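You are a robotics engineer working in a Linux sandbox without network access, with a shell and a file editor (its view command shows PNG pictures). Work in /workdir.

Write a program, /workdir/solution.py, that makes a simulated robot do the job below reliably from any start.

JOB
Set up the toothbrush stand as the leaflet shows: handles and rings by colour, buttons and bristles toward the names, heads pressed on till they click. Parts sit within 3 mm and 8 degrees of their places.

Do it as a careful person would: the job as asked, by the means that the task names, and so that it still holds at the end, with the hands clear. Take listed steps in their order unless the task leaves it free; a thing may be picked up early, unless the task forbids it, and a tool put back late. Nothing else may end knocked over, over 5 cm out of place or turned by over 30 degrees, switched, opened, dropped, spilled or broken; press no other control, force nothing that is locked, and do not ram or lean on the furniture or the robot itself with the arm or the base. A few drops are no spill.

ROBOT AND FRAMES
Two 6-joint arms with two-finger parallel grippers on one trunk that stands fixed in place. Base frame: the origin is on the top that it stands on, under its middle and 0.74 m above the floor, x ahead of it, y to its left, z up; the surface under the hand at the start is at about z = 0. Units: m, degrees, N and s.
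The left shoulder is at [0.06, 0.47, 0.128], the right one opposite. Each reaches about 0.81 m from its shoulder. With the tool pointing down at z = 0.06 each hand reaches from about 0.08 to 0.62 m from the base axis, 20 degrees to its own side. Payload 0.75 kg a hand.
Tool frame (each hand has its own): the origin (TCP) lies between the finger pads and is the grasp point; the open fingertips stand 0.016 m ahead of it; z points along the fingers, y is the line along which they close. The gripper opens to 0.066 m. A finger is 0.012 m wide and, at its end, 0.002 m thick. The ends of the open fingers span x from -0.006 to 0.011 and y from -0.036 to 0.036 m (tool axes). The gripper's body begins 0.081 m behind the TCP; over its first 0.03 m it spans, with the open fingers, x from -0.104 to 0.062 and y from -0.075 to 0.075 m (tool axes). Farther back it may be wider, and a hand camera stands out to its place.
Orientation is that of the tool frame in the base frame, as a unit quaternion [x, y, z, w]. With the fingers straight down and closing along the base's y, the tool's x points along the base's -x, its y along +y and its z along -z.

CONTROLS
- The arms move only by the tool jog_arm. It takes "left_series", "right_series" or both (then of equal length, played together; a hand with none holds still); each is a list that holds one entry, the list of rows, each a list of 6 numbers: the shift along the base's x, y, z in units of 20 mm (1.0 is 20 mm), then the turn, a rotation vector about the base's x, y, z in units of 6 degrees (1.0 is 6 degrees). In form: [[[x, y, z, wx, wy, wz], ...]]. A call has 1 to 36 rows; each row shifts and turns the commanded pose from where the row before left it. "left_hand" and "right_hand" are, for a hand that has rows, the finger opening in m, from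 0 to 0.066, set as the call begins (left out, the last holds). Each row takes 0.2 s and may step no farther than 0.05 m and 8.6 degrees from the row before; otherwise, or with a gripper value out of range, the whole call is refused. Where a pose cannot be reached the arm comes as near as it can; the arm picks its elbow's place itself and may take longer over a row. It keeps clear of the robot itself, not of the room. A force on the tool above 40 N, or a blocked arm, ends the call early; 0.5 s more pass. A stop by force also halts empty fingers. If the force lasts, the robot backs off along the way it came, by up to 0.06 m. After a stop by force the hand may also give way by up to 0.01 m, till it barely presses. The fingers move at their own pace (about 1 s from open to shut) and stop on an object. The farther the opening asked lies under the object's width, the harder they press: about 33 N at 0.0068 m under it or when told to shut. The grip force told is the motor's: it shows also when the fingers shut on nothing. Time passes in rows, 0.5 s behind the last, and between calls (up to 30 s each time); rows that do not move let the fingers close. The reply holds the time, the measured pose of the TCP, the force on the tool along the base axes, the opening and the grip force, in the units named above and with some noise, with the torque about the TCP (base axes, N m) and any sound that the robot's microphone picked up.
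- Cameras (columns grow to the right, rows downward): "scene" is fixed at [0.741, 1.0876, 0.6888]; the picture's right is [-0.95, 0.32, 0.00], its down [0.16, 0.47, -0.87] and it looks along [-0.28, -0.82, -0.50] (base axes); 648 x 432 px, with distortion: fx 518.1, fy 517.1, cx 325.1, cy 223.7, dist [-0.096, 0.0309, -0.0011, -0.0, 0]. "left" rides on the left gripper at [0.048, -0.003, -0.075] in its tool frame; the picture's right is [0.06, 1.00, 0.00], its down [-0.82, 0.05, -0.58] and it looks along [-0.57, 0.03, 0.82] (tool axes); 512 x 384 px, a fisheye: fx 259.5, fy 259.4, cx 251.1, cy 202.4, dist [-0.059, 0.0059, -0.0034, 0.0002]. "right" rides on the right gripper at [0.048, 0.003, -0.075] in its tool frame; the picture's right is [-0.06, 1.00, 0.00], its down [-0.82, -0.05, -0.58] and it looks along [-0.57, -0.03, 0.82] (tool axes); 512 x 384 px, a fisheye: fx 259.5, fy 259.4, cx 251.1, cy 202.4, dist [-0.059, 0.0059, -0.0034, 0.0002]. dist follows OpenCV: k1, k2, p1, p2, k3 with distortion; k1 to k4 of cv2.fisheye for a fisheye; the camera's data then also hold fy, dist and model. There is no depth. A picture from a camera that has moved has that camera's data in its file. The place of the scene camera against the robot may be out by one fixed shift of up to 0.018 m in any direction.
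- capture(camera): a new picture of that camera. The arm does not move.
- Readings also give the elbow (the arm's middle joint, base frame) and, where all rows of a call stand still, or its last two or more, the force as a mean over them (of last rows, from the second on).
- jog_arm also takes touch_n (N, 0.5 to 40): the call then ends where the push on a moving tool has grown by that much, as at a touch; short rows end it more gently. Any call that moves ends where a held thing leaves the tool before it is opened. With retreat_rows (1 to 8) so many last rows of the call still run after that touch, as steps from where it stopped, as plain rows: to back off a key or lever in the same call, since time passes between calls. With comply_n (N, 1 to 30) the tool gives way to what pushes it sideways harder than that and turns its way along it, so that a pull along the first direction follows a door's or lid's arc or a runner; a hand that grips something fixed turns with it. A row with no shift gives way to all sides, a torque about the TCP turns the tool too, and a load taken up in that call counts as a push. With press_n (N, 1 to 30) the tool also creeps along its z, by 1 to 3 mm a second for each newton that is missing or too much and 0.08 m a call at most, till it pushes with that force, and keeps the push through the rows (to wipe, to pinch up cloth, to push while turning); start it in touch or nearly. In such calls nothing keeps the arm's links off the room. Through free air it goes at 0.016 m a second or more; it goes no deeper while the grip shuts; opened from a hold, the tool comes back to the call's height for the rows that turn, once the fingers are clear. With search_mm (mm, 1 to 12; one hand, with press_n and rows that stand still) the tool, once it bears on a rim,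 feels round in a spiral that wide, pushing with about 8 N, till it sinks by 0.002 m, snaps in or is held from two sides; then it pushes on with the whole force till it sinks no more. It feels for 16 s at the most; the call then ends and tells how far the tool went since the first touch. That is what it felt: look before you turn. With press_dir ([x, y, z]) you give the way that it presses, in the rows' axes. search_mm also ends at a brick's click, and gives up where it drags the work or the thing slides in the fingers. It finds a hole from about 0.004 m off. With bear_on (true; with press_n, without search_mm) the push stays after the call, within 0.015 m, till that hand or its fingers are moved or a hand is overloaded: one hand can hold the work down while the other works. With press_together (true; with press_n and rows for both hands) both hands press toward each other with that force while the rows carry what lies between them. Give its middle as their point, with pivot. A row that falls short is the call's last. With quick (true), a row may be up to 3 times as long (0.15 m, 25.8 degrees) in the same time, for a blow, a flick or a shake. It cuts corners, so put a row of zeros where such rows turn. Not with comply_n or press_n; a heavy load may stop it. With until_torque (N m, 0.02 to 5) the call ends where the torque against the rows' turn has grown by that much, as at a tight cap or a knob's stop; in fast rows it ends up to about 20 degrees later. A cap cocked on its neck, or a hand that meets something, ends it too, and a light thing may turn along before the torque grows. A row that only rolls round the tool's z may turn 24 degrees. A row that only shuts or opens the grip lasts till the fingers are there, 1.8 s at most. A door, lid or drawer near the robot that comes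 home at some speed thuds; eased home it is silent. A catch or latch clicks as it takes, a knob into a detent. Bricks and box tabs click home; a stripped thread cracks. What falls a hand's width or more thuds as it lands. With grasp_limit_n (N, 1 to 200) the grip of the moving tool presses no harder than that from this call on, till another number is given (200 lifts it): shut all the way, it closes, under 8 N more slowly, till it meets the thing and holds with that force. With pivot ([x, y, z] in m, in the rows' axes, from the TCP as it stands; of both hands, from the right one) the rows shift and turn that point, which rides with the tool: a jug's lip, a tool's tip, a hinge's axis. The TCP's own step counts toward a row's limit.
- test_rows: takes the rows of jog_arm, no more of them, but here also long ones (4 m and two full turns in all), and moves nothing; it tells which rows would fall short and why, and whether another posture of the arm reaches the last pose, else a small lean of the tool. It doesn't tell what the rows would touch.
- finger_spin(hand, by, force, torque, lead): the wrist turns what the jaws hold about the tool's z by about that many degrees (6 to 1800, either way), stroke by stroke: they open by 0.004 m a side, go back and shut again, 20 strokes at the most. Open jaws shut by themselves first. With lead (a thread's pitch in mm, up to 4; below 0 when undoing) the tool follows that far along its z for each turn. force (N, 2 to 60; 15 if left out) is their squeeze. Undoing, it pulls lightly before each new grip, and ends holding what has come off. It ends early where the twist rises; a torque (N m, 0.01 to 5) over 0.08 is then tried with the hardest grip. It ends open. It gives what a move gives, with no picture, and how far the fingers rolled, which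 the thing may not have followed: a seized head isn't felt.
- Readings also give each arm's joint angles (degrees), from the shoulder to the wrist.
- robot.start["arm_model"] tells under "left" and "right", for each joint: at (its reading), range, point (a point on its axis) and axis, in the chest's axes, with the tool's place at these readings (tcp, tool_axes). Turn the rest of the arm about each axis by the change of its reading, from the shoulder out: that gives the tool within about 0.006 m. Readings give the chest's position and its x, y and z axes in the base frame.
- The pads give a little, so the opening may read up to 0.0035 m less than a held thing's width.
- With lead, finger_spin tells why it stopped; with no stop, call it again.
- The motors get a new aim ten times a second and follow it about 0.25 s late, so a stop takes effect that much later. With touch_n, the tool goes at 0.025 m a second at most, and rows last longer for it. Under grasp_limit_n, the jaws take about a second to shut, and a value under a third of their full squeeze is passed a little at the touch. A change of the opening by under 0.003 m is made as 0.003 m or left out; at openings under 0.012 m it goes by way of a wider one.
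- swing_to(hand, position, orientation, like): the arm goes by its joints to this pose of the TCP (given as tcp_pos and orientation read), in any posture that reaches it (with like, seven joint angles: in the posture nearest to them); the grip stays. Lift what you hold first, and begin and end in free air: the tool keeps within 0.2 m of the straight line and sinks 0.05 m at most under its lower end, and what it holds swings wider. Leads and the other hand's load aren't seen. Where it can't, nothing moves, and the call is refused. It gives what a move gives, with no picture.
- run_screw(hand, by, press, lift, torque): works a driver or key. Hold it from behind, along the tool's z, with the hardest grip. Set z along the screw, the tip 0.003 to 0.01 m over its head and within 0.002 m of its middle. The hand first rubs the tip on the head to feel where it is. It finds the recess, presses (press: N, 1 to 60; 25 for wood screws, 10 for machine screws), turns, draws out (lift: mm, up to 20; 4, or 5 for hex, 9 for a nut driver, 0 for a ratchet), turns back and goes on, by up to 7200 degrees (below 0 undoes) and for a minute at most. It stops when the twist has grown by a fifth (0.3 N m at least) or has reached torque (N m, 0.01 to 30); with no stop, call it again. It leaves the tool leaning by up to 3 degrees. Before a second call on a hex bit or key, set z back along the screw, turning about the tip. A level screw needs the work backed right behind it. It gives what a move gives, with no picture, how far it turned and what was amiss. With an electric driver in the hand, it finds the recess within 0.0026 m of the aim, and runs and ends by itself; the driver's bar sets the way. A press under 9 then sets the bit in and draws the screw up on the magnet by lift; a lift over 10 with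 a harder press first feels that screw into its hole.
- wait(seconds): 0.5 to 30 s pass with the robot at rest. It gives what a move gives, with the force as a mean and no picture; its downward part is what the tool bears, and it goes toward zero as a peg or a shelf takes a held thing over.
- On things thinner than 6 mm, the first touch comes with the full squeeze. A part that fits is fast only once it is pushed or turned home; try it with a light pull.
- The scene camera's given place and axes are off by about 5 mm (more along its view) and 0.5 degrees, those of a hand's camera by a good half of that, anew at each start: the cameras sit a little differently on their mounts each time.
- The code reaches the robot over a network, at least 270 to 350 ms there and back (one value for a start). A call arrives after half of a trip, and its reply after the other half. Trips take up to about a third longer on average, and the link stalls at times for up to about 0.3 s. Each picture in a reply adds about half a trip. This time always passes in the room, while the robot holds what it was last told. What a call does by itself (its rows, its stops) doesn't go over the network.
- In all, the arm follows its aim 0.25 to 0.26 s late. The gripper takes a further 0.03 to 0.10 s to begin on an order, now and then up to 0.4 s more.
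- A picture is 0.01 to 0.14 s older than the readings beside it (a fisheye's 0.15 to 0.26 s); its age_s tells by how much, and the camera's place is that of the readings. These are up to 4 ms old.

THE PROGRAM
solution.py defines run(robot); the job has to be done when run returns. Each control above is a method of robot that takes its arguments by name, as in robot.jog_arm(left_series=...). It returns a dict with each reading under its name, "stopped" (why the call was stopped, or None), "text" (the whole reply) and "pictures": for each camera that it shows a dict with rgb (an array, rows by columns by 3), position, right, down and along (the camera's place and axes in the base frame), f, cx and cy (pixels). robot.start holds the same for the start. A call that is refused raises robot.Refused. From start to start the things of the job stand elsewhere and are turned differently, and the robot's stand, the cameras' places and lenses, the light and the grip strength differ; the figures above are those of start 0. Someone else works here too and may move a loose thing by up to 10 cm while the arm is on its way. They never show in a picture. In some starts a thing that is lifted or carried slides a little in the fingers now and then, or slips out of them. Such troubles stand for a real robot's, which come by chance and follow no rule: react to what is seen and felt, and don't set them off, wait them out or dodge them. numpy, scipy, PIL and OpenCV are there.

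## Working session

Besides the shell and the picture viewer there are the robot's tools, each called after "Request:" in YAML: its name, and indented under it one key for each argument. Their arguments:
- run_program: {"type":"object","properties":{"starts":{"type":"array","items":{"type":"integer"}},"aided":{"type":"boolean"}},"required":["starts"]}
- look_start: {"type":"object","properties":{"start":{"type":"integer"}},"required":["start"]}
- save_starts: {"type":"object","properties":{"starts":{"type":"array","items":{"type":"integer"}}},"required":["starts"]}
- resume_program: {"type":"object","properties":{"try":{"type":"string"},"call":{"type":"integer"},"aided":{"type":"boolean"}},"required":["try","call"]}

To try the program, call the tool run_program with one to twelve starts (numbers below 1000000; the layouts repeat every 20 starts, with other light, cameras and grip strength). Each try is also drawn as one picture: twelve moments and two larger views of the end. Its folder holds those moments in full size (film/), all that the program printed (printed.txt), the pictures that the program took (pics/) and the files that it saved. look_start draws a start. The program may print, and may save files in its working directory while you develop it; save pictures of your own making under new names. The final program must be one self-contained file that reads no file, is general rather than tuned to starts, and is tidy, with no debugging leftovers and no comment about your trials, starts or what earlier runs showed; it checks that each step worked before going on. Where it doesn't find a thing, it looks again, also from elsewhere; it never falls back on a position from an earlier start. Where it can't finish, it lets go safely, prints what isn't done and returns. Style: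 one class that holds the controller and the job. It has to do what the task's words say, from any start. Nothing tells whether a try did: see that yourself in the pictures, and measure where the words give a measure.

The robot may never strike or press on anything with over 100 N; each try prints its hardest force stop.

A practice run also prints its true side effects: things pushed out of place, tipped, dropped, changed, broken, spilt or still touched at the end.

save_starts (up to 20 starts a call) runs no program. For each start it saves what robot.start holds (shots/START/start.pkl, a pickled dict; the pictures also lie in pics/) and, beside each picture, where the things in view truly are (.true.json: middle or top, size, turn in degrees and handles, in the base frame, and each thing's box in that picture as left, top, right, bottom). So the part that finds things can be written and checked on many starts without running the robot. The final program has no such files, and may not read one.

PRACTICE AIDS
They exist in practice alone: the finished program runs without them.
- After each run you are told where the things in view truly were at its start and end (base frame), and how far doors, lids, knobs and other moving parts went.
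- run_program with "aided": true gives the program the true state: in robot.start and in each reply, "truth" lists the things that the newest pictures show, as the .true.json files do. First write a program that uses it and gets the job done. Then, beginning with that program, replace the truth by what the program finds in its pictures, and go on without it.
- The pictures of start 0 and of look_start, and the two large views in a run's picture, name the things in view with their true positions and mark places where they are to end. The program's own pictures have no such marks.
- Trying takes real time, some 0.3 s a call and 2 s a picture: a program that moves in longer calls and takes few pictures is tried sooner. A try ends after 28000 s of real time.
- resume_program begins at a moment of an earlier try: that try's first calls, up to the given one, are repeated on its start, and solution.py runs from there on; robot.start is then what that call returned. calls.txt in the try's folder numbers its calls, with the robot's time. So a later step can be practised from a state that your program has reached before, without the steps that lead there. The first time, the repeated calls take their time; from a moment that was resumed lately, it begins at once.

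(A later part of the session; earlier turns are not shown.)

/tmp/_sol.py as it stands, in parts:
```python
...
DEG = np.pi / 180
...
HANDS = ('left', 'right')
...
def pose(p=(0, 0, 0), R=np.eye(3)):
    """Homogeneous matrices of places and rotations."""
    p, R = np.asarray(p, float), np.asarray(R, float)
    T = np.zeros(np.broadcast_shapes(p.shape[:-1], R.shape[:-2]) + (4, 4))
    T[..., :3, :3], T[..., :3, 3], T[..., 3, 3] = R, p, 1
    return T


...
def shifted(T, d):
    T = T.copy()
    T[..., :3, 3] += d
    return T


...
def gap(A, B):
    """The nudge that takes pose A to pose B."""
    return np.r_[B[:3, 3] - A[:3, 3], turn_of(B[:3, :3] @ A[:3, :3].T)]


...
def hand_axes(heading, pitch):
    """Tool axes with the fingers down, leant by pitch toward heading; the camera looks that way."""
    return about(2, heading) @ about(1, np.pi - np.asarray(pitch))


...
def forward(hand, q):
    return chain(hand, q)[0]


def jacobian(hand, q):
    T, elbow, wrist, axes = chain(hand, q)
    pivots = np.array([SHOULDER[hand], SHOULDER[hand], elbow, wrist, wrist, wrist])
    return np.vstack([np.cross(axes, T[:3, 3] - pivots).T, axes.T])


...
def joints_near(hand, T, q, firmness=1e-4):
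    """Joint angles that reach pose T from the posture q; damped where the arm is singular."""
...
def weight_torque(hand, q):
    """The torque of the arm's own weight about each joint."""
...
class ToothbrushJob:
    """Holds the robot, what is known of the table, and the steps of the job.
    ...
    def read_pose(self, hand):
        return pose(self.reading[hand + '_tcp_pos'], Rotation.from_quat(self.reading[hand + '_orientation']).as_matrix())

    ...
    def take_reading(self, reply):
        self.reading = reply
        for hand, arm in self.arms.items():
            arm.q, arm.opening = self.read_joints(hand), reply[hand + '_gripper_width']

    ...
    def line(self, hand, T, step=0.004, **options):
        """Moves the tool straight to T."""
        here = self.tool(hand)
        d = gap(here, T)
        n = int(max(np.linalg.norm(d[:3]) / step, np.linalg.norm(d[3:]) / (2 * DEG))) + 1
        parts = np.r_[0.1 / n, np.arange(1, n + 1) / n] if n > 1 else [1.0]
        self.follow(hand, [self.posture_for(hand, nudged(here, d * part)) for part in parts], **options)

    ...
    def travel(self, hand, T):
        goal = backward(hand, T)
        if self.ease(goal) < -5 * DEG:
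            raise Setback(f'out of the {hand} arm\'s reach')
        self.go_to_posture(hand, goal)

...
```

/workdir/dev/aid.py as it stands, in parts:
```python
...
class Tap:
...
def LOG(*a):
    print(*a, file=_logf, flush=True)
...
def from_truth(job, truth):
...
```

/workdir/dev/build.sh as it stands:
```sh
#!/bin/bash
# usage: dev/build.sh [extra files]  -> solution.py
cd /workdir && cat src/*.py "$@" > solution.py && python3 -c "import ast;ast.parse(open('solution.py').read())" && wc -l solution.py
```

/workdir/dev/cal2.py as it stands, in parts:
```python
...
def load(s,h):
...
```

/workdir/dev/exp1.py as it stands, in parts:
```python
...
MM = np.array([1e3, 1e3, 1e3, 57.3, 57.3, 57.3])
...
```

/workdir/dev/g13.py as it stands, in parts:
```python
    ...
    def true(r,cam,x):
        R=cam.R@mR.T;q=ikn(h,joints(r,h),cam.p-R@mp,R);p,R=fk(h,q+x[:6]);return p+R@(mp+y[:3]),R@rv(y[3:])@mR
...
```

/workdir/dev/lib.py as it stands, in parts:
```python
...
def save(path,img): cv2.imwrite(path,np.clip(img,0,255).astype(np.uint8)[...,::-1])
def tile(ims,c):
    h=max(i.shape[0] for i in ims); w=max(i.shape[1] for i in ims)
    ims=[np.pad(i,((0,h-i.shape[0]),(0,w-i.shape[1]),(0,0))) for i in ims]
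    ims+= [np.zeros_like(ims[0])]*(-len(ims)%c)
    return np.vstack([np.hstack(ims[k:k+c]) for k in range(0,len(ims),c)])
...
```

```bash
cd /workdir && cat > dev/exp2.py <<'E'
def run(robot):
    robot = Tap(robot); job = ToothbrushJob(robot); from_truth(job, robot.start['truth']); job.table_ends = [-.70, .59]; out = []
    def both(aims, tag, rest=1):
        kw = {}
        for h, aim in zip(HANDS, aims):
            a = job.arms[h]; d = gap(a.aim, aim); a.aim = aim
            kw[h + '_series'] = [[(d / np.array([0.02] * 3 + [6 * DEG] * 3)).tolist()] + [[0.] * 6] * rest]
        job.take_reading(robot.jog_arm(**kw))
        out.append(dict(tag=tag, t=job.reading['clock'], aim=aims, q=[job.arms[h].q for h in HANDS], raw=[job.reading[h + '_joint angles'] for h in HANDS], T=[job.read_pose(h) for h in HANDS], F=[job.reading[h + '_ft_force'] for h in HANDS]))
    try:
        job.travel('left', pose([.42, .47, .22], hand_axes(0, 0)))
        job.travel('right', pose([.58, -.40, .22], hand_axes(40 * DEG, 30 * DEG)))
        C = [joints_near(h, job.arms[h].aim, job.arms[h].q) for h in HANDS]
        for j, step, n in ((0, .06, 20), (1, .12, 24), (2, .08, 20), (3, .06, 14), (4, .06, 14), (5, .08, 14)):
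            for s in [1] * n + [-1] * (n + 4) + [1] * 4:
                for c in C: c[j] += s * step * DEG
                both([forward(h, c) for h, c in zip(HANDS, C)], 'j%d' % j)
        for k in range(4): both([job.arms[h].aim for h in HANDS], 'wait', 20)
        for j in range(3):
            for s in [1] * 16 + [-1] * 20:
                both([shifted(job.arms[h].aim, s * .0005 * np.eye(3)[j]) for h in HANDS], 'c%d' % j)
    except Exception:
        import traceback; LOG(traceback.format_exc()); print(traceback.format_exc()[-300:])
    pickle.dump(out, open('log.pkl', 'wb'))
E
dev/build.sh dev/aid.py dev/exp2.py
```

```text
1011 solution.py
```

Request:
run_program:
  starts: [8]
  aided: true

```text
start 8: the program ran to its end; ended at 485 s after 374 calls; force stops 0; side effects: none; picture: runs/011_start8/film.png
truly, at the start (base frame, m): toothbrush stand middle [0.188, -0.037, 0.015], turned -101.0 degrees; teal brush handle middle [0.296, 0.233, 0.08], turned -114.0 degrees; teal marker ring middle [0.066, -0.123, 0.004], turned 64.0 degrees; blue brush handle middle [0.178, 0.254, 0.08], turned -91.0 degrees; blue marker ring middle [0.275, -0.23, 0.004], turned 18.0 degrees; pink brush handle middle [0.355, 0.223, 0.08], turned -106.0 degrees; pink marker ring middle [0.022, -0.203, 0.004], turned 101.0 degrees; yellow brush handle middle [0.237, 0.244, 0.08], turned -84.0 degrees; yellow marker ring middle [0.05, -0.164, 0.004], turned 159.0 degrees; green rinse cup middle [0.312, -0.433, 0.038], turned -56.0 degrees; fresh brush head middle [0.058, -0.333, 0.052], turned -90.0 degrees; fresh brush head middle [0.118, -0.333, 0.052], turned -90.0 degrees; fresh brush head middle [0.178, -0.333, 0.052], turned -90.0 degrees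; fresh brush head middle [0.238, -0.333, 0.052], turned -90.0 degrees; handle block middle [0.267, 0.239, 0.012], turned -100.0 degrees; leaflet middle [0.444, -0.152, 0.133], turned -85.0 degrees
truly, at the end (base frame, m): toothbrush stand middle [0.188, -0.037, 0.015], turned -101.0 degrees; teal brush handle middle [0.296, 0.233, 0.08], turned -114.0 degrees; blue brush handle middle [0.178, 0.254, 0.08], turned -91.0 degrees; blue marker ring middle [0.275, -0.23, 0.004], turned 18.0 degrees; pink brush handle middle [0.355, 0.223, 0.08], turned -106.0 degrees; pink marker ring middle [0.022, -0.203, 0.004], turned 101.0 degrees; yellow brush handle middle [0.237, 0.244, 0.08], turned -84.0 degrees; yellow marker ring middle [0.05, -0.164, 0.004], turned 159.0 degrees; green rinse cup middle [0.312, -0.433, 0.038], turned -56.0 degrees; fresh brush head middle [0.058, -0.333, 0.052], turned -90.0 degrees; fresh brush head middle [0.178, -0.333, 0.052], turned -90.0 degrees; fresh brush head middle [0.238, -0.333, 0.052], turned -90.0 degrees; leaflet middle [0.444, -0.152, 0.133], turned -85.0 degrees; handle block middle [0.267, 0.239, 0.012], turned -100.0 degrees
```

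```bash
cd /workdir && python3 -c "import matplotlib" ; cat > dev/plot.py <<'E'
def plot(series,w=420,h=260,title='',lim=None):
    """series: list of (x,y,colour)"""
    im=np.full((h,w,3),255,np.uint8)
    X=np.concatenate([np.asarray(s[0],float) for s in series]);Y=np.concatenate([np.asarray(s[1],float) for s in series])
    x0,x1,y0,y1=lim or (X.min(),X.max(),Y.min(),Y.max())
    if y1-y0<1e-9:y1=y0+1
    if x1-x0<1e-9:x1=x0+1
    f=lambda x,y:(int(40+(x-x0)/(x1-x0)*(w-50)),int(h-20-(y-y0)/(y1-y0)*(h-40)))
    for k in np.linspace(0,1,5):
        y=y0+k*(y1-y0);cv2.line(im,f(x0,y),f(x1,y),(220,220,220));cv2.putText(im,'%.2f'%y,(0,f(x0,y)[1]),0,.33,(0,0,0))
        x=x0+k*(x1-x0);cv2.line(im,f(x,y0),f(x,y1),(220,220,220));cv2.putText(im,'%.2f'%x,(f(x,y0)[0]-14,h-5),0,.33,(0,0,0))
    for s in series:
        P=[f(a,b) for a,b in zip(s[0],s[1])]
        if len(s)<4:
            for a,b in zip(P,P[1:]): cv2.line(im,a,b,s[2],1,cv2.LINE_AA)
        for a in P: cv2.circle(im,a,2,s[2],-1)
    cv2.putText(im,title,(45,13),0,.42,(0,0,0)); return im
COL=[(220,0,0),(0,150,0),(0,0,220),(200,150,0),(180,0,180),(0,170,170)]
E
cat > /tmp/a.py <<'E'
exec(open('/workdir/dev/lib.py').read());exec(open('/workdir/dev/plot.py').read())
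D=pickle.load(open('/workdir/runs/011_start8/log.pkl','rb'))
ims=[]
for k,h in enumerate(HANDS):
  for j in range(6):
    S=[d for d in D if d['tag']=='j%d'%j]; Q=np.array([d['q'][k] for d in S])/DEG; C=np.array([joints_near(h,d['aim'][k],d['q'][k]) for d in S])/DEG
    n=np.arange(len(S))
    ims.append(plot([(n,C[:,j]-C[0,j],(0,0,0))]+[(n,Q[:,i]-C[0,i],COL[i]) for i in range(6)],title=f'{h} j{j}'))
save('/tmp/m.png',tile(ims,3))
print([weight_torque(h,D[0]['q'][k]) for k,h in enumerate(HANDS)], D[0]['raw'])
for d in D:
    if d['tag']=='wait': print(d['t'],d['raw'])
E
python3 /tmp/a.py
```

```text
[array([0.    , 5.7253, 4.4632, 0.0006, 0.1219, 0.    ]), array([ 0.    ,  7.8795,  4.7272, -0.3244,  0.3566,  0.0004])] [[0.0, -0.5, 0.0, 91.8, 0.0, 87.6, -0.3], [0.4, 16.5, 0.0, 74.7, 21.4, 65.7, -44.6]]
336.4 [[-0.3, 0.3, 0.0, 91.1, 0.2, 87.7, -0.6], [0.3, 15.7, 0.0, 75.4, 21.5, 65.2, -44.9]]
341.4 [[-0.3, 0.3, 0.0, 91.1, 0.2, 87.7, -0.6], [0.3, 15.7, 0.0, 75.4, 21.5, 65.2, -44.9]]
346.4 [[-0.3, 0.3, 0.0, 91.1, 0.2, 87.7, -0.6], [0.3, 15.7, 0.0, 75.4, 21.5, 65.2, -44.9]]
351.4 [[-0.3, 0.3, 0.0, 91.1, 0.2, 87.7, -0.6], [0.3, 15.7, 0.0, 75.4, 21.5, 65.2, -44.9]]Traceback (most recent call last):
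  File "<string>", line 1, in <module>
    import matplotlib
ModuleNotFoundError: No module named 'matplotlib'
```

View /tmp/m.png

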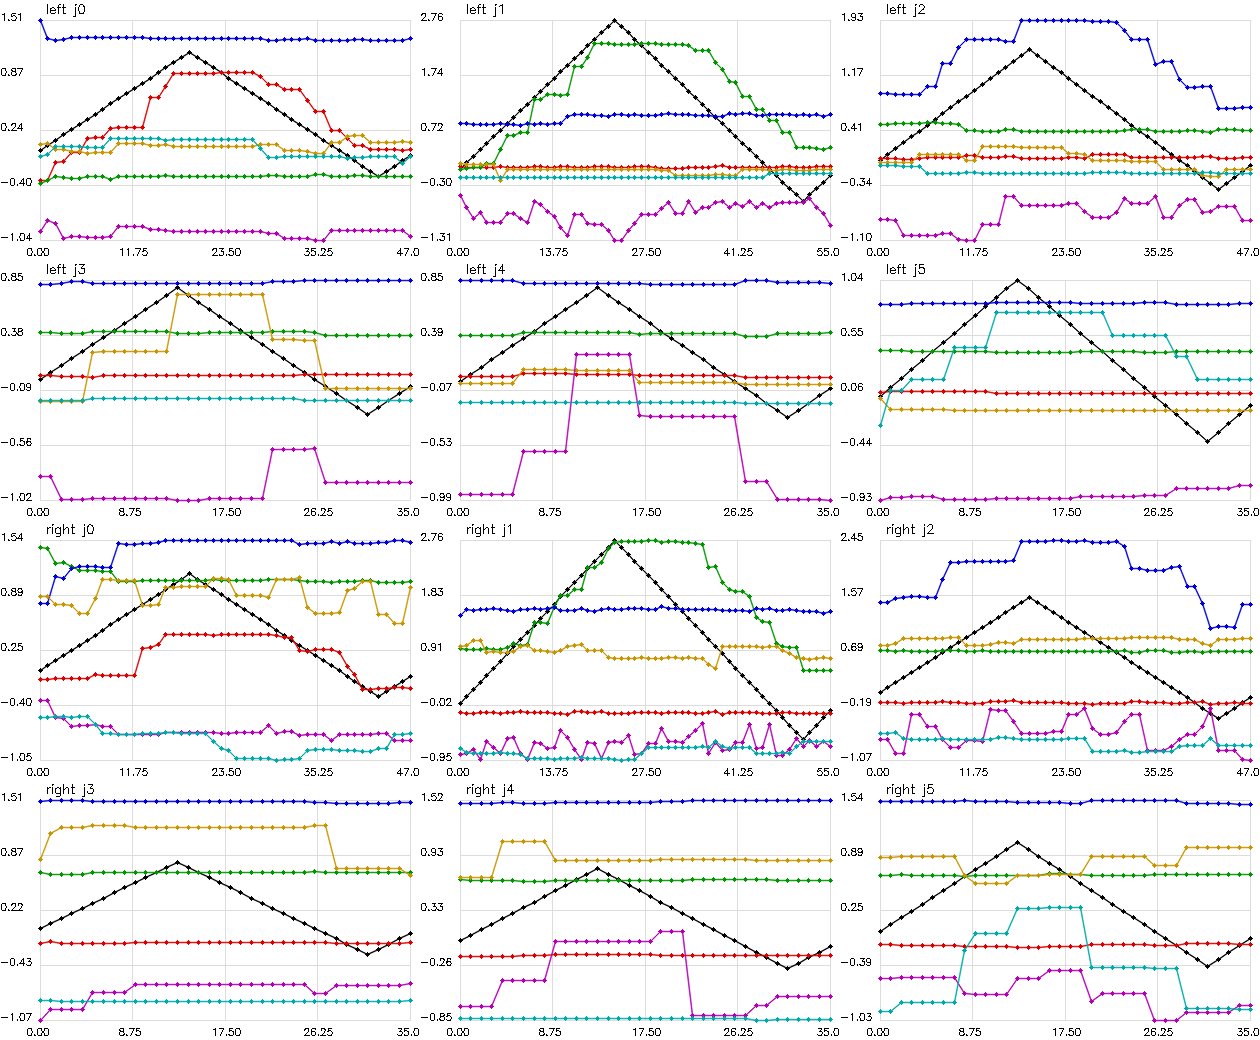

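```bash
cd /workdir && cat > /tmp/a.py <<'E'
exec(open('/workdir/dev/lib.py').read());exec(open('/workdir/dev/plot.py').read())
D=pickle.load(open('/workdir/runs/011_start8/log.pkl','rb'))
ims=[]
for k,h in enumerate(HANDS):
  for j in range(3):
    S=[d for d in D if d['tag']=='c%d'%j]; A=np.array([gap(S[0]['aim'][k],d['aim'][k]) for d in S])*MM; T=np.array([gap(S[0]['T'][k],d['T'][k]) for d in S])*MM
    n=np.arange(len(S))
    ims.append(plot([(n,A[:,j],(0,0,0))]+[(n,T[:,i],COL[i]) for i in range(3)],title=f'{h} c{j}'))
  for j in range(3):
    S=[d for d in D if d['tag']=='c%d'%j]; Q=np.array([d['q'][k] for d in S])/DEG; C=np.array([joints_near(h,d['aim'][k],d['q'][k]) for d in S])/DEG
    ims.append(plot([(n,Q[:,i]-C[:,i],COL[i]) for i in range(6)],title=f'{h} c{j} q-c'))
save('/tmp/m.png',tile(ims,3))
np.set_printoptions(precision=2,suppress=True,linewidth=200,formatter={'float':lambda x:'%6.2f'%x})
for d in D:
    if d['tag']=='j4': print(round(d['t'],1),(joints_near('left',d['aim'][0],d['q'][0])/DEG)[4].round(2),d['raw'][0],d['F'][0],d['raw'][1],d['F'][1])
E
python3 /tmp/a.py
```

```text
Traceback (most recent call last):
  File "/tmp/a.py", line 6, in <module>
    S=[d for d in D if d['tag']=='c%d'%j]; A=np.array([gap(S[0]['aim'][k],d['aim'][k]) for d in S])*MM; T=np.array([gap(S[0]['T'][k],d['T'][k]) for d in S])*MM
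                                                                                                    ^^
NameError: name 'MM' is not defined
```

View /tmp/m.png

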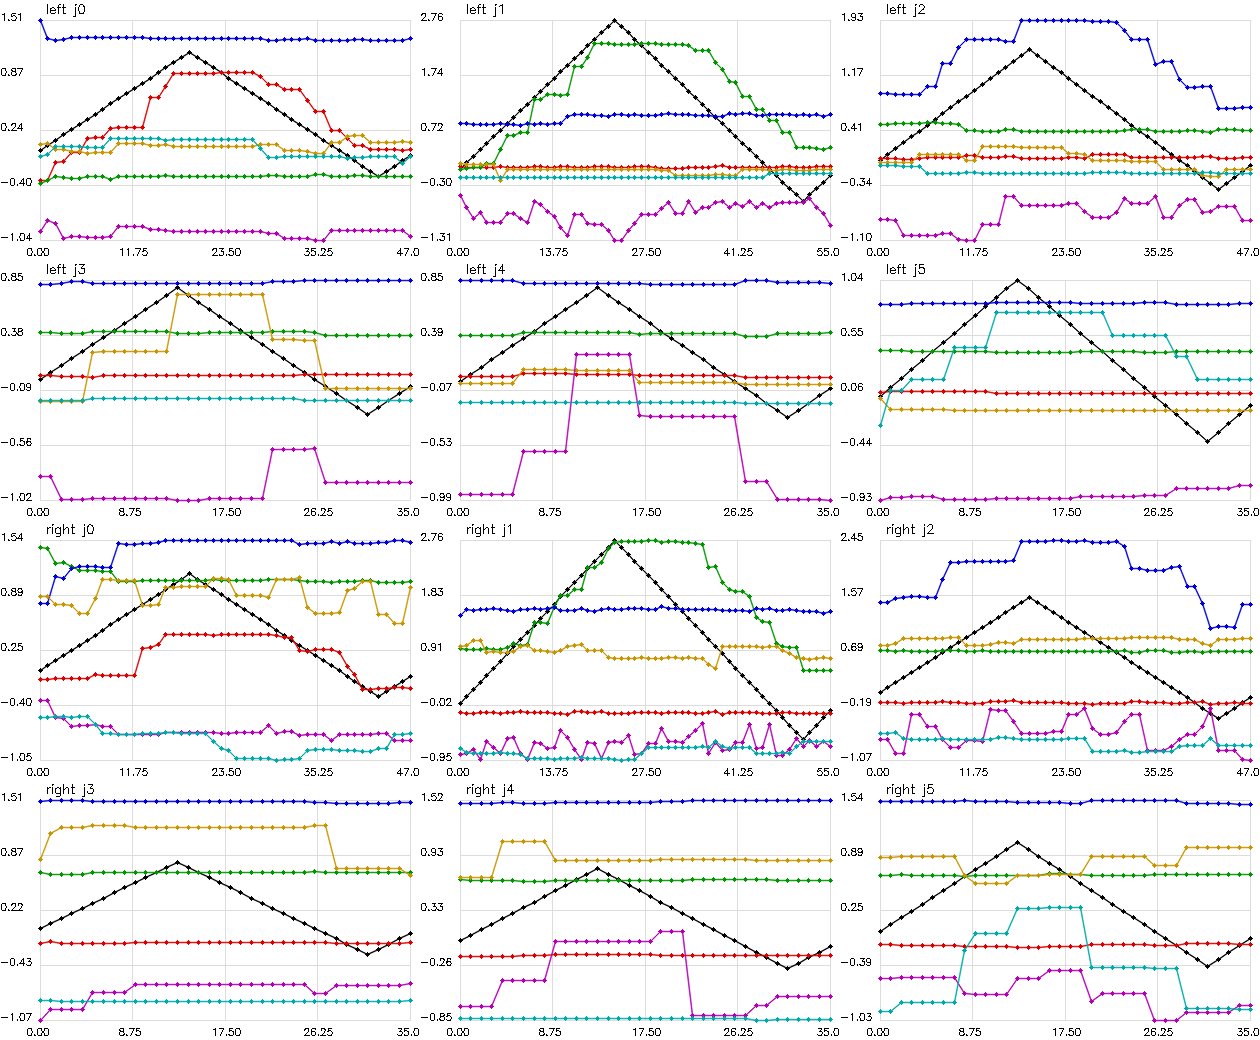

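```bash
cd /workdir && echo "MM = np.array([1e3, 1e3, 1e3, 57.3, 57.3, 57.3])" >> dev/aid.py && python3 /tmp/a.py
```

```text
243.4 88.56 [-0.3, 0.3, 0.0, 91.1, 0.1, 87.6, -0.2] [1.4, -0.5, -0.6] [0.3, 15.7, 0.0, 75.4, 21.2, 65.4, -44.9] [-3.7, 0.1, -2.2]
244.7 88.62 [-0.3, 0.3, 0.0, 91.1, 0.1, 87.6, -0.2] [4.2, 0.3, 0.1] [0.3, 15.7, 0.0, 75.4, 21.2, 65.4, -44.9] [2.8, 0.4, 0.9]
245.9 88.68 [-0.3, 0.3, 0.0, 91.1, 0.1, 87.6, -0.2] [5.1, 0.3, 1.5] [0.3, 15.7, 0.0, 75.4, 21.2, 65.4, -44.9] [3.2, -0.8, 0.7]
247.1 88.74 [-0.3, 0.3, 0.0, 91.1, 0.1, 87.6, -0.2] [5.8, 0.5, 1.3] [0.3, 15.7, 0.0, 75.4, 21.2, 65.4, -44.9] [3.1, -0.4, -0.6]
248.3 88.8 [-0.3, 0.3, 0.0, 91.1, 0.1, 87.6, -0.2] [5.8, -0.2, 0.8] [0.3, 15.7, 0.0, 75.4, 21.6, 65.7, -44.9] [-0.4, 0.8, -0.8]
249.5 88.86 [-0.3, 0.3, 0.0, 91.1, 0.1, 87.6, -0.2] [6.3, 0.2, 0.9] [0.3, 15.7, 0.0, 75.4, 21.6, 65.7, -44.9] [-0.6, 0.4, -0.9]
250.7 88.92 [-0.3, 0.3, 0.0, 91.1, 0.0, 88.0, -0.2] [4.6, 1.3, 0.4] [0.3, 15.7, 0.0, 75.4, 21.6, 65.7, -44.9] [3.5, 1.1, 0.0]
252.1 88.98 [-0.3, 0.3, 0.0, 91.1, 0.0, 88.0, -0.2] [4.3, 0.5, 0.0] [0.3, 15.7, 0.0, 75.4, 21.6, 65.7, -44.9] [3.6, 0.4, 1.5]
253.3 89.04 [-0.3, 0.3, 0.0, 91.1, 0.0, 88.0, -0.2] [3.8, 1.5, 0.9] [0.3, 15.7, 0.0, 75.4, 21.6, 65.7, -44.9] [6.7, 0.3, 1.6]
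254.5 89.1 [-0.3, 0.3, 0.0, 91.1, 0.0, 88.0, -0.2] [4.0, 0.5, -0.4] [0.3, 15.7, 0.0, 75.4, 21.4, 66.1, -44.9] [0.2, 0.1, -0.6]
255.8 89.16 [-0.3, 0.3, 0.0, 91.1, 0.0, 88.0, -0.2] [4.6, 0.3, 0.5] [0.3, 15.7, 0.0, 75.4, 21.4, 66.1, -44.9] [0.0, -0.4, -0.6]
257.0 89.22 [-0.3, 0.3, 0.0, 91.1, 0.0, 88.8, -0.2] [-2.8, 0.0, -2.3] [0.3, 15.7, 0.0, 75.4, 21.4, 66.1, -44.9] [0.4, -0.5, -0.4]
258.2 89.28 [-0.3, 0.3, 0.0, 91.1, 0.0, 88.8, -0.2] [-3.8, -0.7, -2.1] [0.3, 15.7, 0.0, 75.4, 21.4, 66.1, -44.9] [-0.3, 0.4, -0.9]
259.4 89.34 [-0.3, 0.3, 0.0, 91.1, 0.0, 88.8, -0.2] [-2.1, -0.1, -2.1] [0.3, 15.7, 0.0, 75.4, 21.4, 66.1, -44.9] [1.8, 0.5, 0.5]
260.6 89.28 [-0.3, 0.3, 0.0, 91.1, 0.0, 88.8, -0.2] [-2.0, 0.9, -1.6] [0.3, 15.7, 0.0, 75.4, 21.4, 66.1, -44.9] [3.5, 0.0, 0.6]
261.9 89.22 [-0.3, 0.3, 0.0, 91.1, 0.0, 88.8, -0.2] [-1.9, -0.5, -1.6] [0.3, 15.7, 0.0, 75.4, 21.4, 66.1, -44.9] [2.0, -0.3, 0.0]
263.2 89.16 [-0.3, 0.3, 0.0, 91.1, 0.0, 88.8, -0.2] [-1.8, 0.3, -2.3] [0.3, 15.7, 0.0, 75.4, 21.4, 66.1, -44.9] [3.3, -0.8, 0.8]
264.4 89.1 [-0.3, 0.3, 0.0, 91.1, 0.1, 88.3, -0.2] [2.6, -1.4, -0.2] [0.3, 15.7, 0.0, 75.4, 21.4, 66.1, -44.9] [2.7, 0.7, 1.5]
265.8 89.04 [-0.3, 0.3, 0.0, 91.1, 0.1, 88.3, -0.2] [2.4, -1.4, -0.1] [0.3, 15.7, 0.0, 75.4, 21.4, 66.1, -44.9] [-4.9, 0.3, -2.3]
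267.0 88.98 [-0.3, 0.3, 0.0, 91.1, 0.1, 88.3, -0.2] [1.6, -0.6, 1.5] [0.3, 15.7, 0.0, 75.4, 21.4, 66.2, -44.9] [-6.4, -0.1, -3.0]
268.2 88.92 [-0.3, 0.3, 0.0, 91.1, 0.1, 88.3, -0.2] [2.3, -0.3, 1.1] [0.3, 15.7, 0.0, 75.4, 21.4, 66.2, -44.9] [-6.1, 0.1, -4.0]
269.5 88.86 [-0.3, 0.3, 0.0, 91.1, 0.1, 88.3, -0.2] [2.3, 0.0, 0.4] [0.3, 15.7, 0.0, 75.4, 21.4, 66.2, -44.9] [-4.7, 1.3, -3.0]
270.7 88.8 [-0.3, 0.3, 0.0, 91.1, 0.1, 88.3, -0.2] [1.1, -0.3, -0.5] [0.3, 15.7, 0.0, 75.4, 21.4, 65.3, -44.9] [7.7, 1.1, 2.7]
272.0 88.74 [-0.3, 0.3, 0.0, 91.1, 0.1, 88.3, -0.2] [0.4, 0.2, -0.4] [0.3, 15.7, 0.0, 75.4, 21.4, 65.3, -44.9] [7.2, 1.0, 2.5]
273.2 88.68 [-0.3, 0.3, 0.0, 91.1, 0.1, 88.3, -0.2] [0.0, -0.7, -0.1] [0.3, 15.7, 0.0, 75.4, 21.4, 65.3, -44.9] [7.7, -1.2, 3.0]
274.5 88.62 [-0.3, 0.3, 0.0, 91.1, 0.1, 88.3, -0.2] [-3.6, -0.1, -2.6] [0.3, 15.7, 0.0, 75.4, 21.4, 65.3, -44.9] [8.1, 0.3, 2.7]
275.7 88.56 [-0.3, 0.3, 0.0, 91.1, 0.1, 88.3, -0.2] [-3.9, -0.5, -2.5] [0.3, 15.7, 0.0, 75.4, 21.4, 65.3, -44.9] [1.5, -0.1, -0.5]
276.9 88.5 [-0.3, 0.3, 0.0, 91.1, 0.1, 87.7, -0.2] [2.3, -0.5, 0.3] [0.3, 15.7, 0.0, 75.4, 21.4, 65.3, -44.9] [1.0, -0.4, -0.7]
278.1 88.44 [-0.3, 0.3, 0.0, 91.1, 0.1, 87.7, -0.2] [2.6, -0.9, 0.3] [0.3, 15.7, 0.0, 75.4, 21.4, 65.4, -44.9] [-1.8, -0.9, -2.3]
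279.3 88.38 [-0.3, 0.3, 0.0, 91.1, 0.1, 87.7, -0.2] [2.6, -0.7, 0.4] [0.3, 15.7, 0.0, 75.4, 21.4, 65.4, -44.9] [-2.4, 0.3, -2.1]
280.5 88.32 [-0.3, 0.3, 0.0, 91.1, 0.1, 87.6, -0.2] [3.0, -0.3, 0.9] [0.3, 15.7, 0.0, 75.4, 21.4, 65.5, -44.9] [-5.8, 0.4, -3.0]
281.8 88.26 [-0.3, 0.3, 0.0, 91.1, 0.1, 87.6, -0.2] [2.6, 0.4, 1.4] [0.3, 15.7, 0.0, 75.4, 21.4, 65.5, -44.9] [-5.4, 0.0, -4.1]
283.0 88.32 [-0.3, 0.3, 0.0, 91.1, 0.1, 87.6, -0.2] [1.9, -0.6, 0.8] [0.3, 15.7, 0.0, 75.4, 21.4, 65.5, -44.9] [-6.3, -0.5, -3.4]
284.2 88.38 [-0.3, 0.3, 0.0, 91.1, 0.1, 87.6, -0.2] [2.8, 0.8, 1.0] [0.3, 15.7, 0.0, 75.4, 21.4, 65.5, -44.9] [-4.5, -0.2, -2.7]
285.5 88.44 [-0.3, 0.3, 0.0, 91.1, 0.1, 87.6, -0.2] [2.4, 0.5, 1.1] [0.3, 15.7, 0.0, 75.4, 21.4, 65.5, -44.9] [-1.7, -0.4, -1.8]
286.7 88.5 [-0.3, 0.3, 0.0, 91.1, 0.1, 87.6, -0.2] [4.7, -0.4, 1.8] [0.3, 15.7, 0.0, 75.4, 21.4, 65.5, -44.9] [-2.3, 0.1, -1.7]
```

View /tmp/m.png

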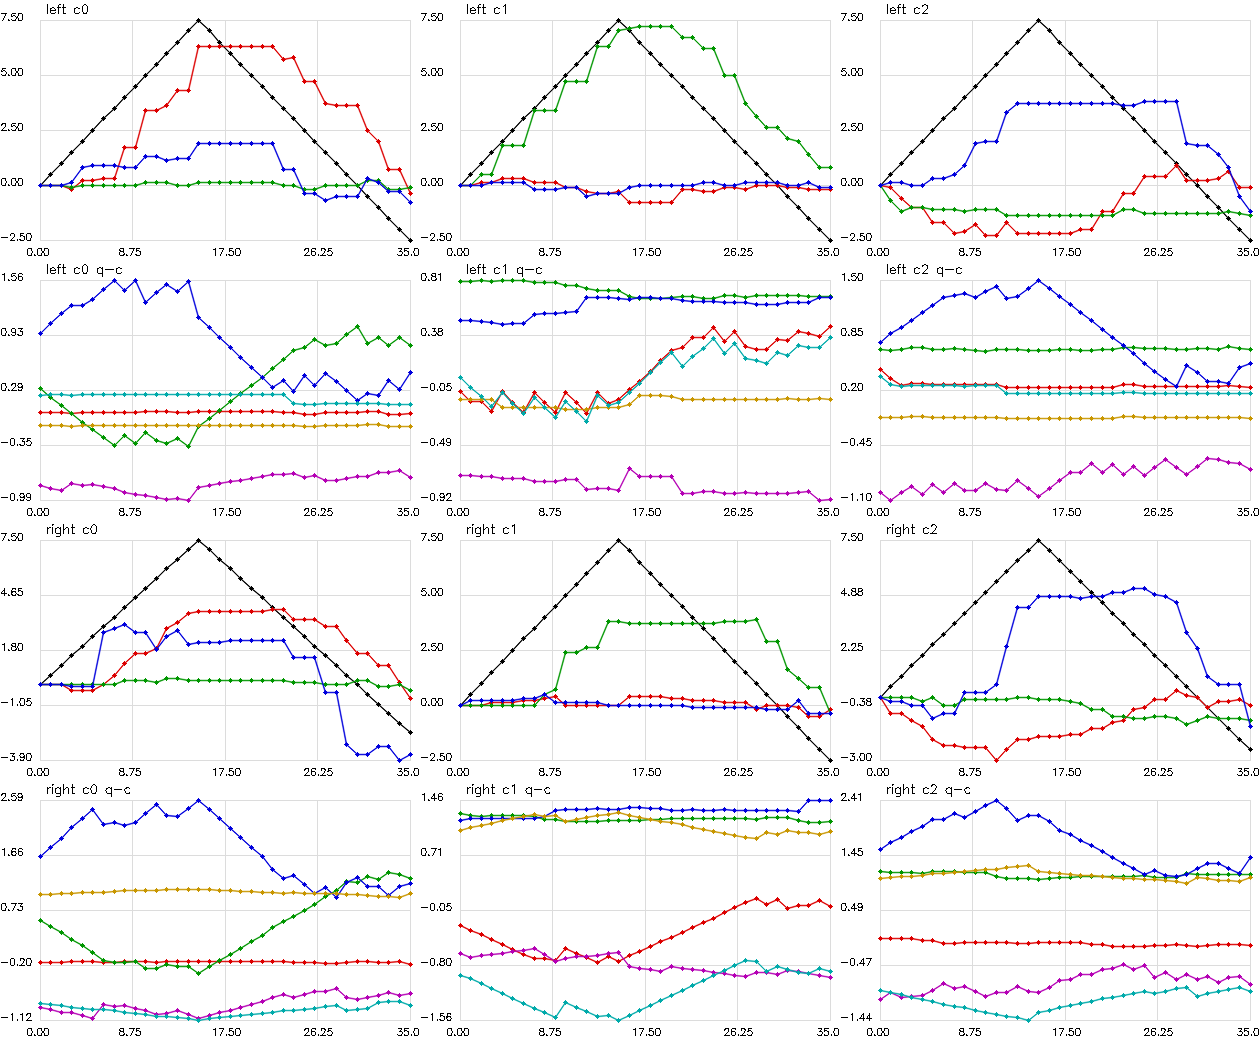

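```bash
cd /workdir && cat > dev/exp2.py <<'E'
def run(robot):
    robot = Tap(robot); job = ToothbrushJob(robot); from_truth(job, robot.start['truth']); job.table_ends = [-.70, .59]; out = []
    for h in HANDS: job.arms[h].aim[:3, :3] = hand_axes(0, 0)
    def both(aims, tag, rest=8):
        kw = {}
        for h, aim in zip(HANDS, aims):
            a = job.arms[h]; d = gap(a.aim, aim); a.aim = aim
            kw[h + '_series'] = [[(d / np.array([0.02] * 3 + [6 * DEG] * 3)).tolist()] + [[0.] * 6] * rest]
        job.take_reading(robot.jog_arm(**kw))
        out.append(dict(tag=tag, t=job.reading['clock'], aim=aims, q=[job.arms[h].q for h in HANDS], raw=[job.reading[h + '_joint angles'] for h in HANDS], T=[job.read_pose(h) for h in HANDS], F=[job.reading[h + '_ft_force'] + job.reading[h + '_ft_torque'] for h in HANDS]))
    try:
        job.travel('left', pose([.42, .47, .22], hand_axes(0, 0)))
        job.travel('right', pose([.58, -.40, .22], hand_axes(40 * DEG, 30 * DEG)))
        C = [joints_near(h, job.arms[h].aim, job.arms[h].q) for h in HANDS]
        def step(j, d, tag):
            for c in C: c[j] += d * DEG
            both([forward(h, c) for h, c in zip(HANDS, C)], tag)
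        step(1, 2, 'x'); step(1, -.1, 'x')
        for s in [-1] * 20 + [1] * 20: step(1, s * .04, 'a')
        for s in [-1, -1, -1, 1, 1, 1] * 3: step(1, s * .25, 'b')
        for s in [-1, 1] * 8: step(1, s * .8, 'c')
        for s in [1] * 12 + [-1] * 16: step(1, s * .45, 'd')
        for s in [1] * 20 + [-1] * 24: step(4, s * .04, 'e')
        for s in [1] * 12 + [-1] * 16: step(4, s * .45, 'f')
        for s in [1] * 12 + [-1] * 16: step(0, s * .3, 'g')
        for s in [1] * 12 + [-1] * 16: step(2, s * .45, 'h')
        for s in [1] * 12 + [-1] * 16: step(3, s * .45, 'i')
    except Exception:
        import traceback; LOG(traceback.format_exc()); print(traceback.format_exc()[-300:])
    pickle.dump(out, open('log.pkl', 'wb'))
E
dev/build.sh dev/aid.py dev/exp2.py
```

```text
1018 solution.py
```

Request:
run_program:
  starts: [8]
  aided: true

```text
start 8: the program ran to its end; ended at 695 s after 262 calls; force stops 0; side effects: none; picture: runs/012_start8/film.png
truly, at the start (base frame, m): toothbrush stand middle [0.188, -0.037, 0.015], turned -101.0 degrees; teal brush handle middle [0.296, 0.233, 0.08], turned -114.0 degrees; teal marker ring middle [0.066, -0.123, 0.004], turned 64.0 degrees; blue brush handle middle [0.178, 0.254, 0.08], turned -91.0 degrees; blue marker ring middle [0.275, -0.23, 0.004], turned 18.0 degrees; pink brush handle middle [0.355, 0.223, 0.08], turned -106.0 degrees; pink marker ring middle [0.022, -0.203, 0.004], turned 101.0 degrees; yellow brush handle middle [0.237, 0.244, 0.08], turned -84.0 degrees; yellow marker ring middle [0.05, -0.164, 0.004], turned 159.0 degrees; green rinse cup middle [0.312, -0.433, 0.038], turned -56.0 degrees; fresh brush head middle [0.058, -0.333, 0.052], turned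 -90.0 degrees; fresh brush head middle [0.118, -0.333, 0.052], turned -90.0 degrees; fresh brush head middle [0.178, -0.333, 0.052], turned -90.0 degrees; fresh brush head middle [0.238, -0.333, 0.052], turned -90.0 degrees; handle block middle [0.267, 0.239, 0.012], turned -100.0 degrees; leaflet middle [0.444, -0.152, 0.133], turned -85.0 degrees
truly, at the end (base frame, m): toothbrush stand middle [0.188, -0.037, 0.015], turned -101.0 degrees; teal brush handle middle [0.296, 0.233, 0.08], turned -114.0 degrees; blue brush handle middle [0.178, 0.254, 0.08], turned -91.0 degrees; blue marker ring middle [0.275, -0.23, 0.004], turned 18.0 degrees; pink brush handle middle [0.355, 0.223, 0.08], turned -106.0 degrees; pink marker ring middle [0.022, -0.203, 0.004], turned 101.0 degrees; yellow brush handle middle [0.237, 0.244, 0.08], turned -84.0 degrees; yellow marker ring middle [0.05, -0.164, 0.004], turned 159.0 degrees; green rinse cup middle [0.312, -0.433, 0.038], turned -56.0 degrees; fresh brush head middle [0.058, -0.333, 0.052], turned -90.0 degrees; fresh brush head middle [0.178, -0.333, 0.052], turned -90.0 degrees; fresh brush head middle [0.238, -0.333, 0.052], turned -90.0 degrees; leaflet middle [0.441, -0.147, 0.133], turned -85.0 degrees; handle block middle [0.267, 0.239, 0.012], turned -100.0 degrees
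```

```bash
cd /workdir && cat > /tmp/a.py <<'E'
exec(open('/workdir/dev/lib.py').read());exec(open('/workdir/dev/plot.py').read())
D=pickle.load(open('/workdir/runs/012_start8/log.pkl','rb'))
ims=[]
k,h=0,'left'
for tag in 'abcdefghi':
    S=[d for d in D if d['tag']==tag]; Q=np.array([d['q'][k] for d in S])/DEG; C=np.array([joints_near(h,d['aim'][k],d['q'][k]) for d in S])/DEG
    tau=np.array([jacobian(h,d['q'][k]).T@d['F'][k] for d in S]); n=np.arange(len(S))
    ims.append(plot([(n,C[:,i]-Q[:,i],COL[i]) for i in range(6)],title=f'{h} {tag} c-q',w=330,h=220))
    ims.append(plot([(n,-tau[:,i],COL[i]) for i in range(6)],title=f'{h} {tag} tau',w=330,h=220))
save('/tmp/m.png',tile(ims,4))
E
python3 /tmp/a.py
```

```text
(no output)
```

View /tmp/m.png

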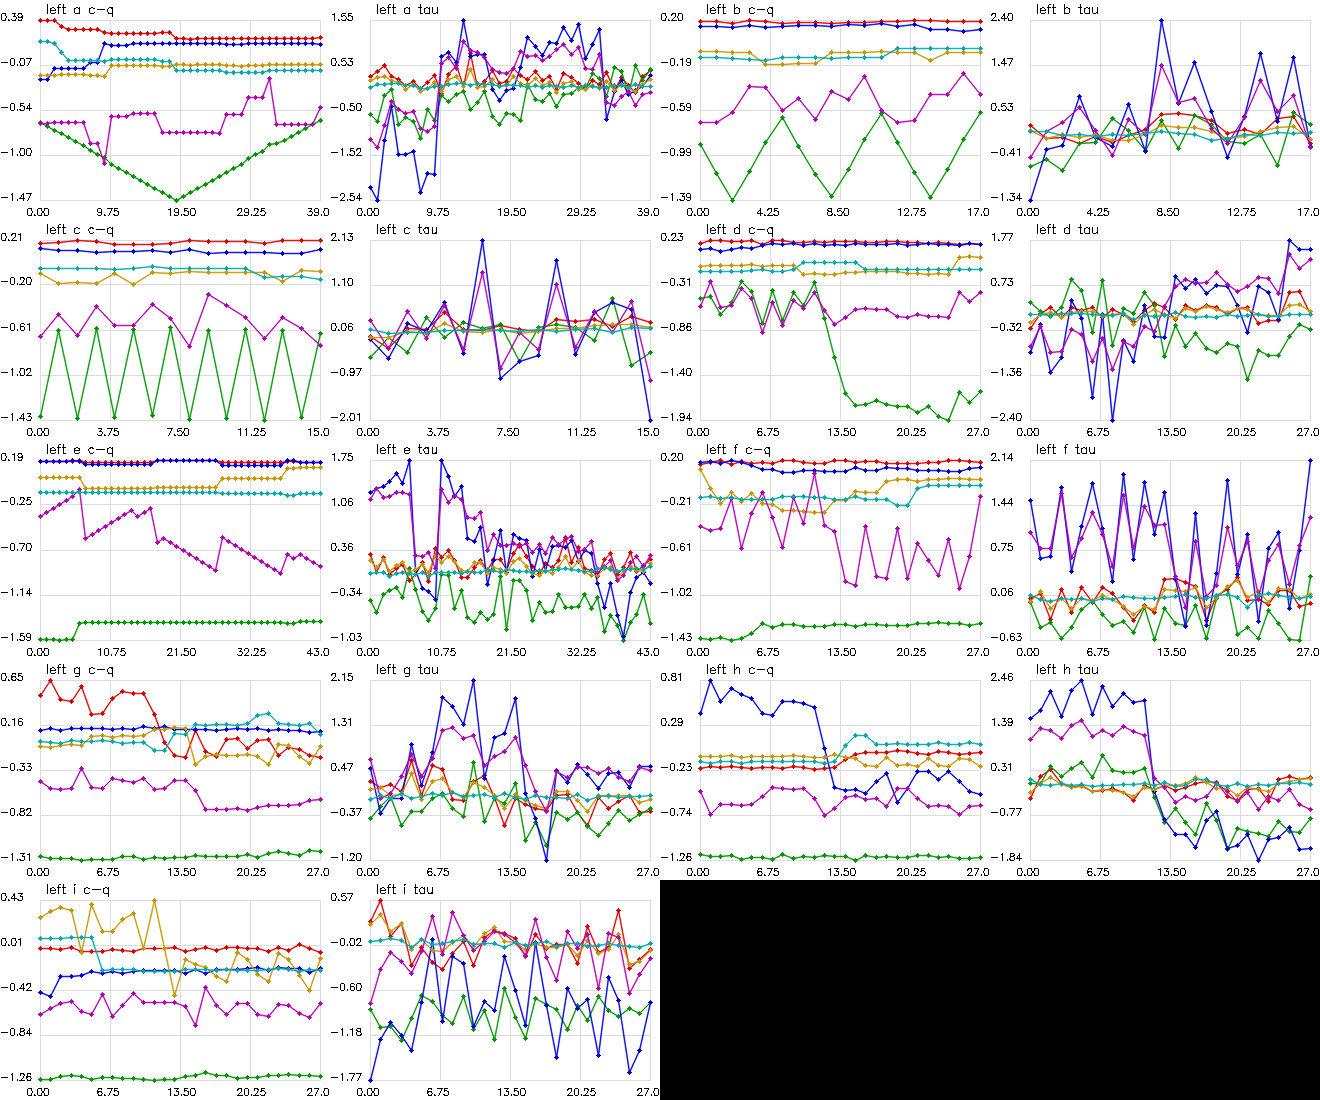

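```bash
cd /workdir && sed -n 195,208p runs/010_start8/calls.txt | cut -c1-200; python3 - <<'E'
import json,glob,numpy as np
for i in range(20):
    T=[]
    for c in('scene','left','right'):
        for t in json.load(open(f'/workdir/shots/{i}/pics/000_{c}.true.json'))['things']:
            if not any(t['name']==o['name'] and t['centre']==o['centre'] for o in T): T.append(t)
    g=lambda n:[round(t['yaw']) for t in T if n in t['name']]
    print(i,'stand',g('stand'),'block',g('block'),'handles',g('brush handle'),'board',g('board'),'heads',g('head'),'leaflet',g('leaflet'),[t['name'] for t in T if 'cup' in t['name']], sorted(set(t['name'] for t in T if not any(k in t['name'] for k in('stand','handle','board','head','leaflet','cup','ring')))))
E
```

```text
195 417.5 s jog_arm
196 419.6 s jog_arm
197 422.5 s jog_arm
198 426.5 s jog_arm
199 426.9 s capture
200 429.3 s jog_arm
201 435.2 s jog_arm
202 435.5 s capture
203 439.3 s jog_arm
204 439.6 s capture
205 441.8 s jog_arm
206 443.2 s jog_arm
207 444.6 s jog_arm
208 446.1 s jog_arm
0 stand [69] block [90] handles [76, 99, 84, 106] board [] heads [95, 95, 95, 95] leaflet [96] ['green rinse cup'] []
1 stand [101] block [-83] handles [-97, -74, -89, -67] board [] heads [-89, -89, -89, -89] leaflet [-89] ['green rinse cup'] []
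2 stand [83] block [93] handles [79, 102, 87, 109] board [98] heads [98, 98, 98, 98] leaflet [] ['green rinse cup'] []
3 stand [-87] block [-117] handles [-131, -108, -123, -101] board [-90] heads [-90, -90, -90, -90] leaflet [] ['green rinse cup'] []
4 stand [85] block [84] handles [70, 93, 78, 100] board [86] heads [86, 86, 86, 86] leaflet [] ['green rinse cup'] []
5 stand [149] block [] handles [77, 100, 85, 107] board [90] heads [90, 90, 90, 90] leaflet [91] ['green rinse cup'] []
6 stand [-56] block [65] handles [51, 74, 59, 81] board [90] heads [90, 90, 90, 90] leaflet [] ['green rinse cup'] []
7 stand [-91] block [-70] handles [-84, -61, -76, -54] board [-90] heads [-90, -90, -90, -90] leaflet [] ['green rinse cup'] []
8 stand [-101] block [-100] handles [-114, -91, -106, -84] board [] heads [-90, -90, -90, -90] leaflet [-85] ['green rinse cup'] []
9 stand [122] block [] handles [77, 100, 85, 107] board [91] heads [91, 91, 91, 91] leaflet [92] ['green rinse cup'] []
10 stand [75] block [86] handles [72, 95, 80, 102] board [] heads [92, 92, 92, 92] leaflet [96] ['green rinse cup'] []
11 stand [-96] block [] handles [-122, -99, -114, -92] board [-90] heads [-90, -90, -90, -90] leaflet [-93] ['green rinse cup'] []
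12 stand [-90] block [] handles [-101, -78, -93, -71] board [-83] heads [-83, -83, -83, -83] leaflet [-87] ['green rinse cup'] []
13 stand [101] block [] handles [59, 82, 67, 89] board [92] heads [92, 92, 92, 92] leaflet [91] ['green rinse cup'] []
14 stand [66] block [98] handles [84, 107, 92, 114] board [100] heads [100, 100, 100, 100] leaflet [] ['green rinse cup'] []
15 stand [-90] block [-71] handles [-85, -62, -77, -55] board [-85] heads [-85, -85, -85, -85] leaflet [] ['green rinse cup'] []
16 stand [-88] block [-59] handles [-73, -50, -65, -43] board [] heads [-90, -90, -90, -90] leaflet [-104] ['green rinse cup'] []
17 stand [88] block [] handles [89, 112, 97, 119] board [87] heads [87, 87, 87, 87] leaflet [88] ['green rinse cup'] []
18 stand [80] block [] handles [96, 119, 104, 126] board [87] heads [87, 87, 87, 87] leaflet [91] ['green rinse cup'] []
19 stand [102] block [] handles [68, 91, 76, 98] board [] heads [94, 94, 94, 94] leaflet [89] ['green rinse cup'] ['blue clamp collar']
```

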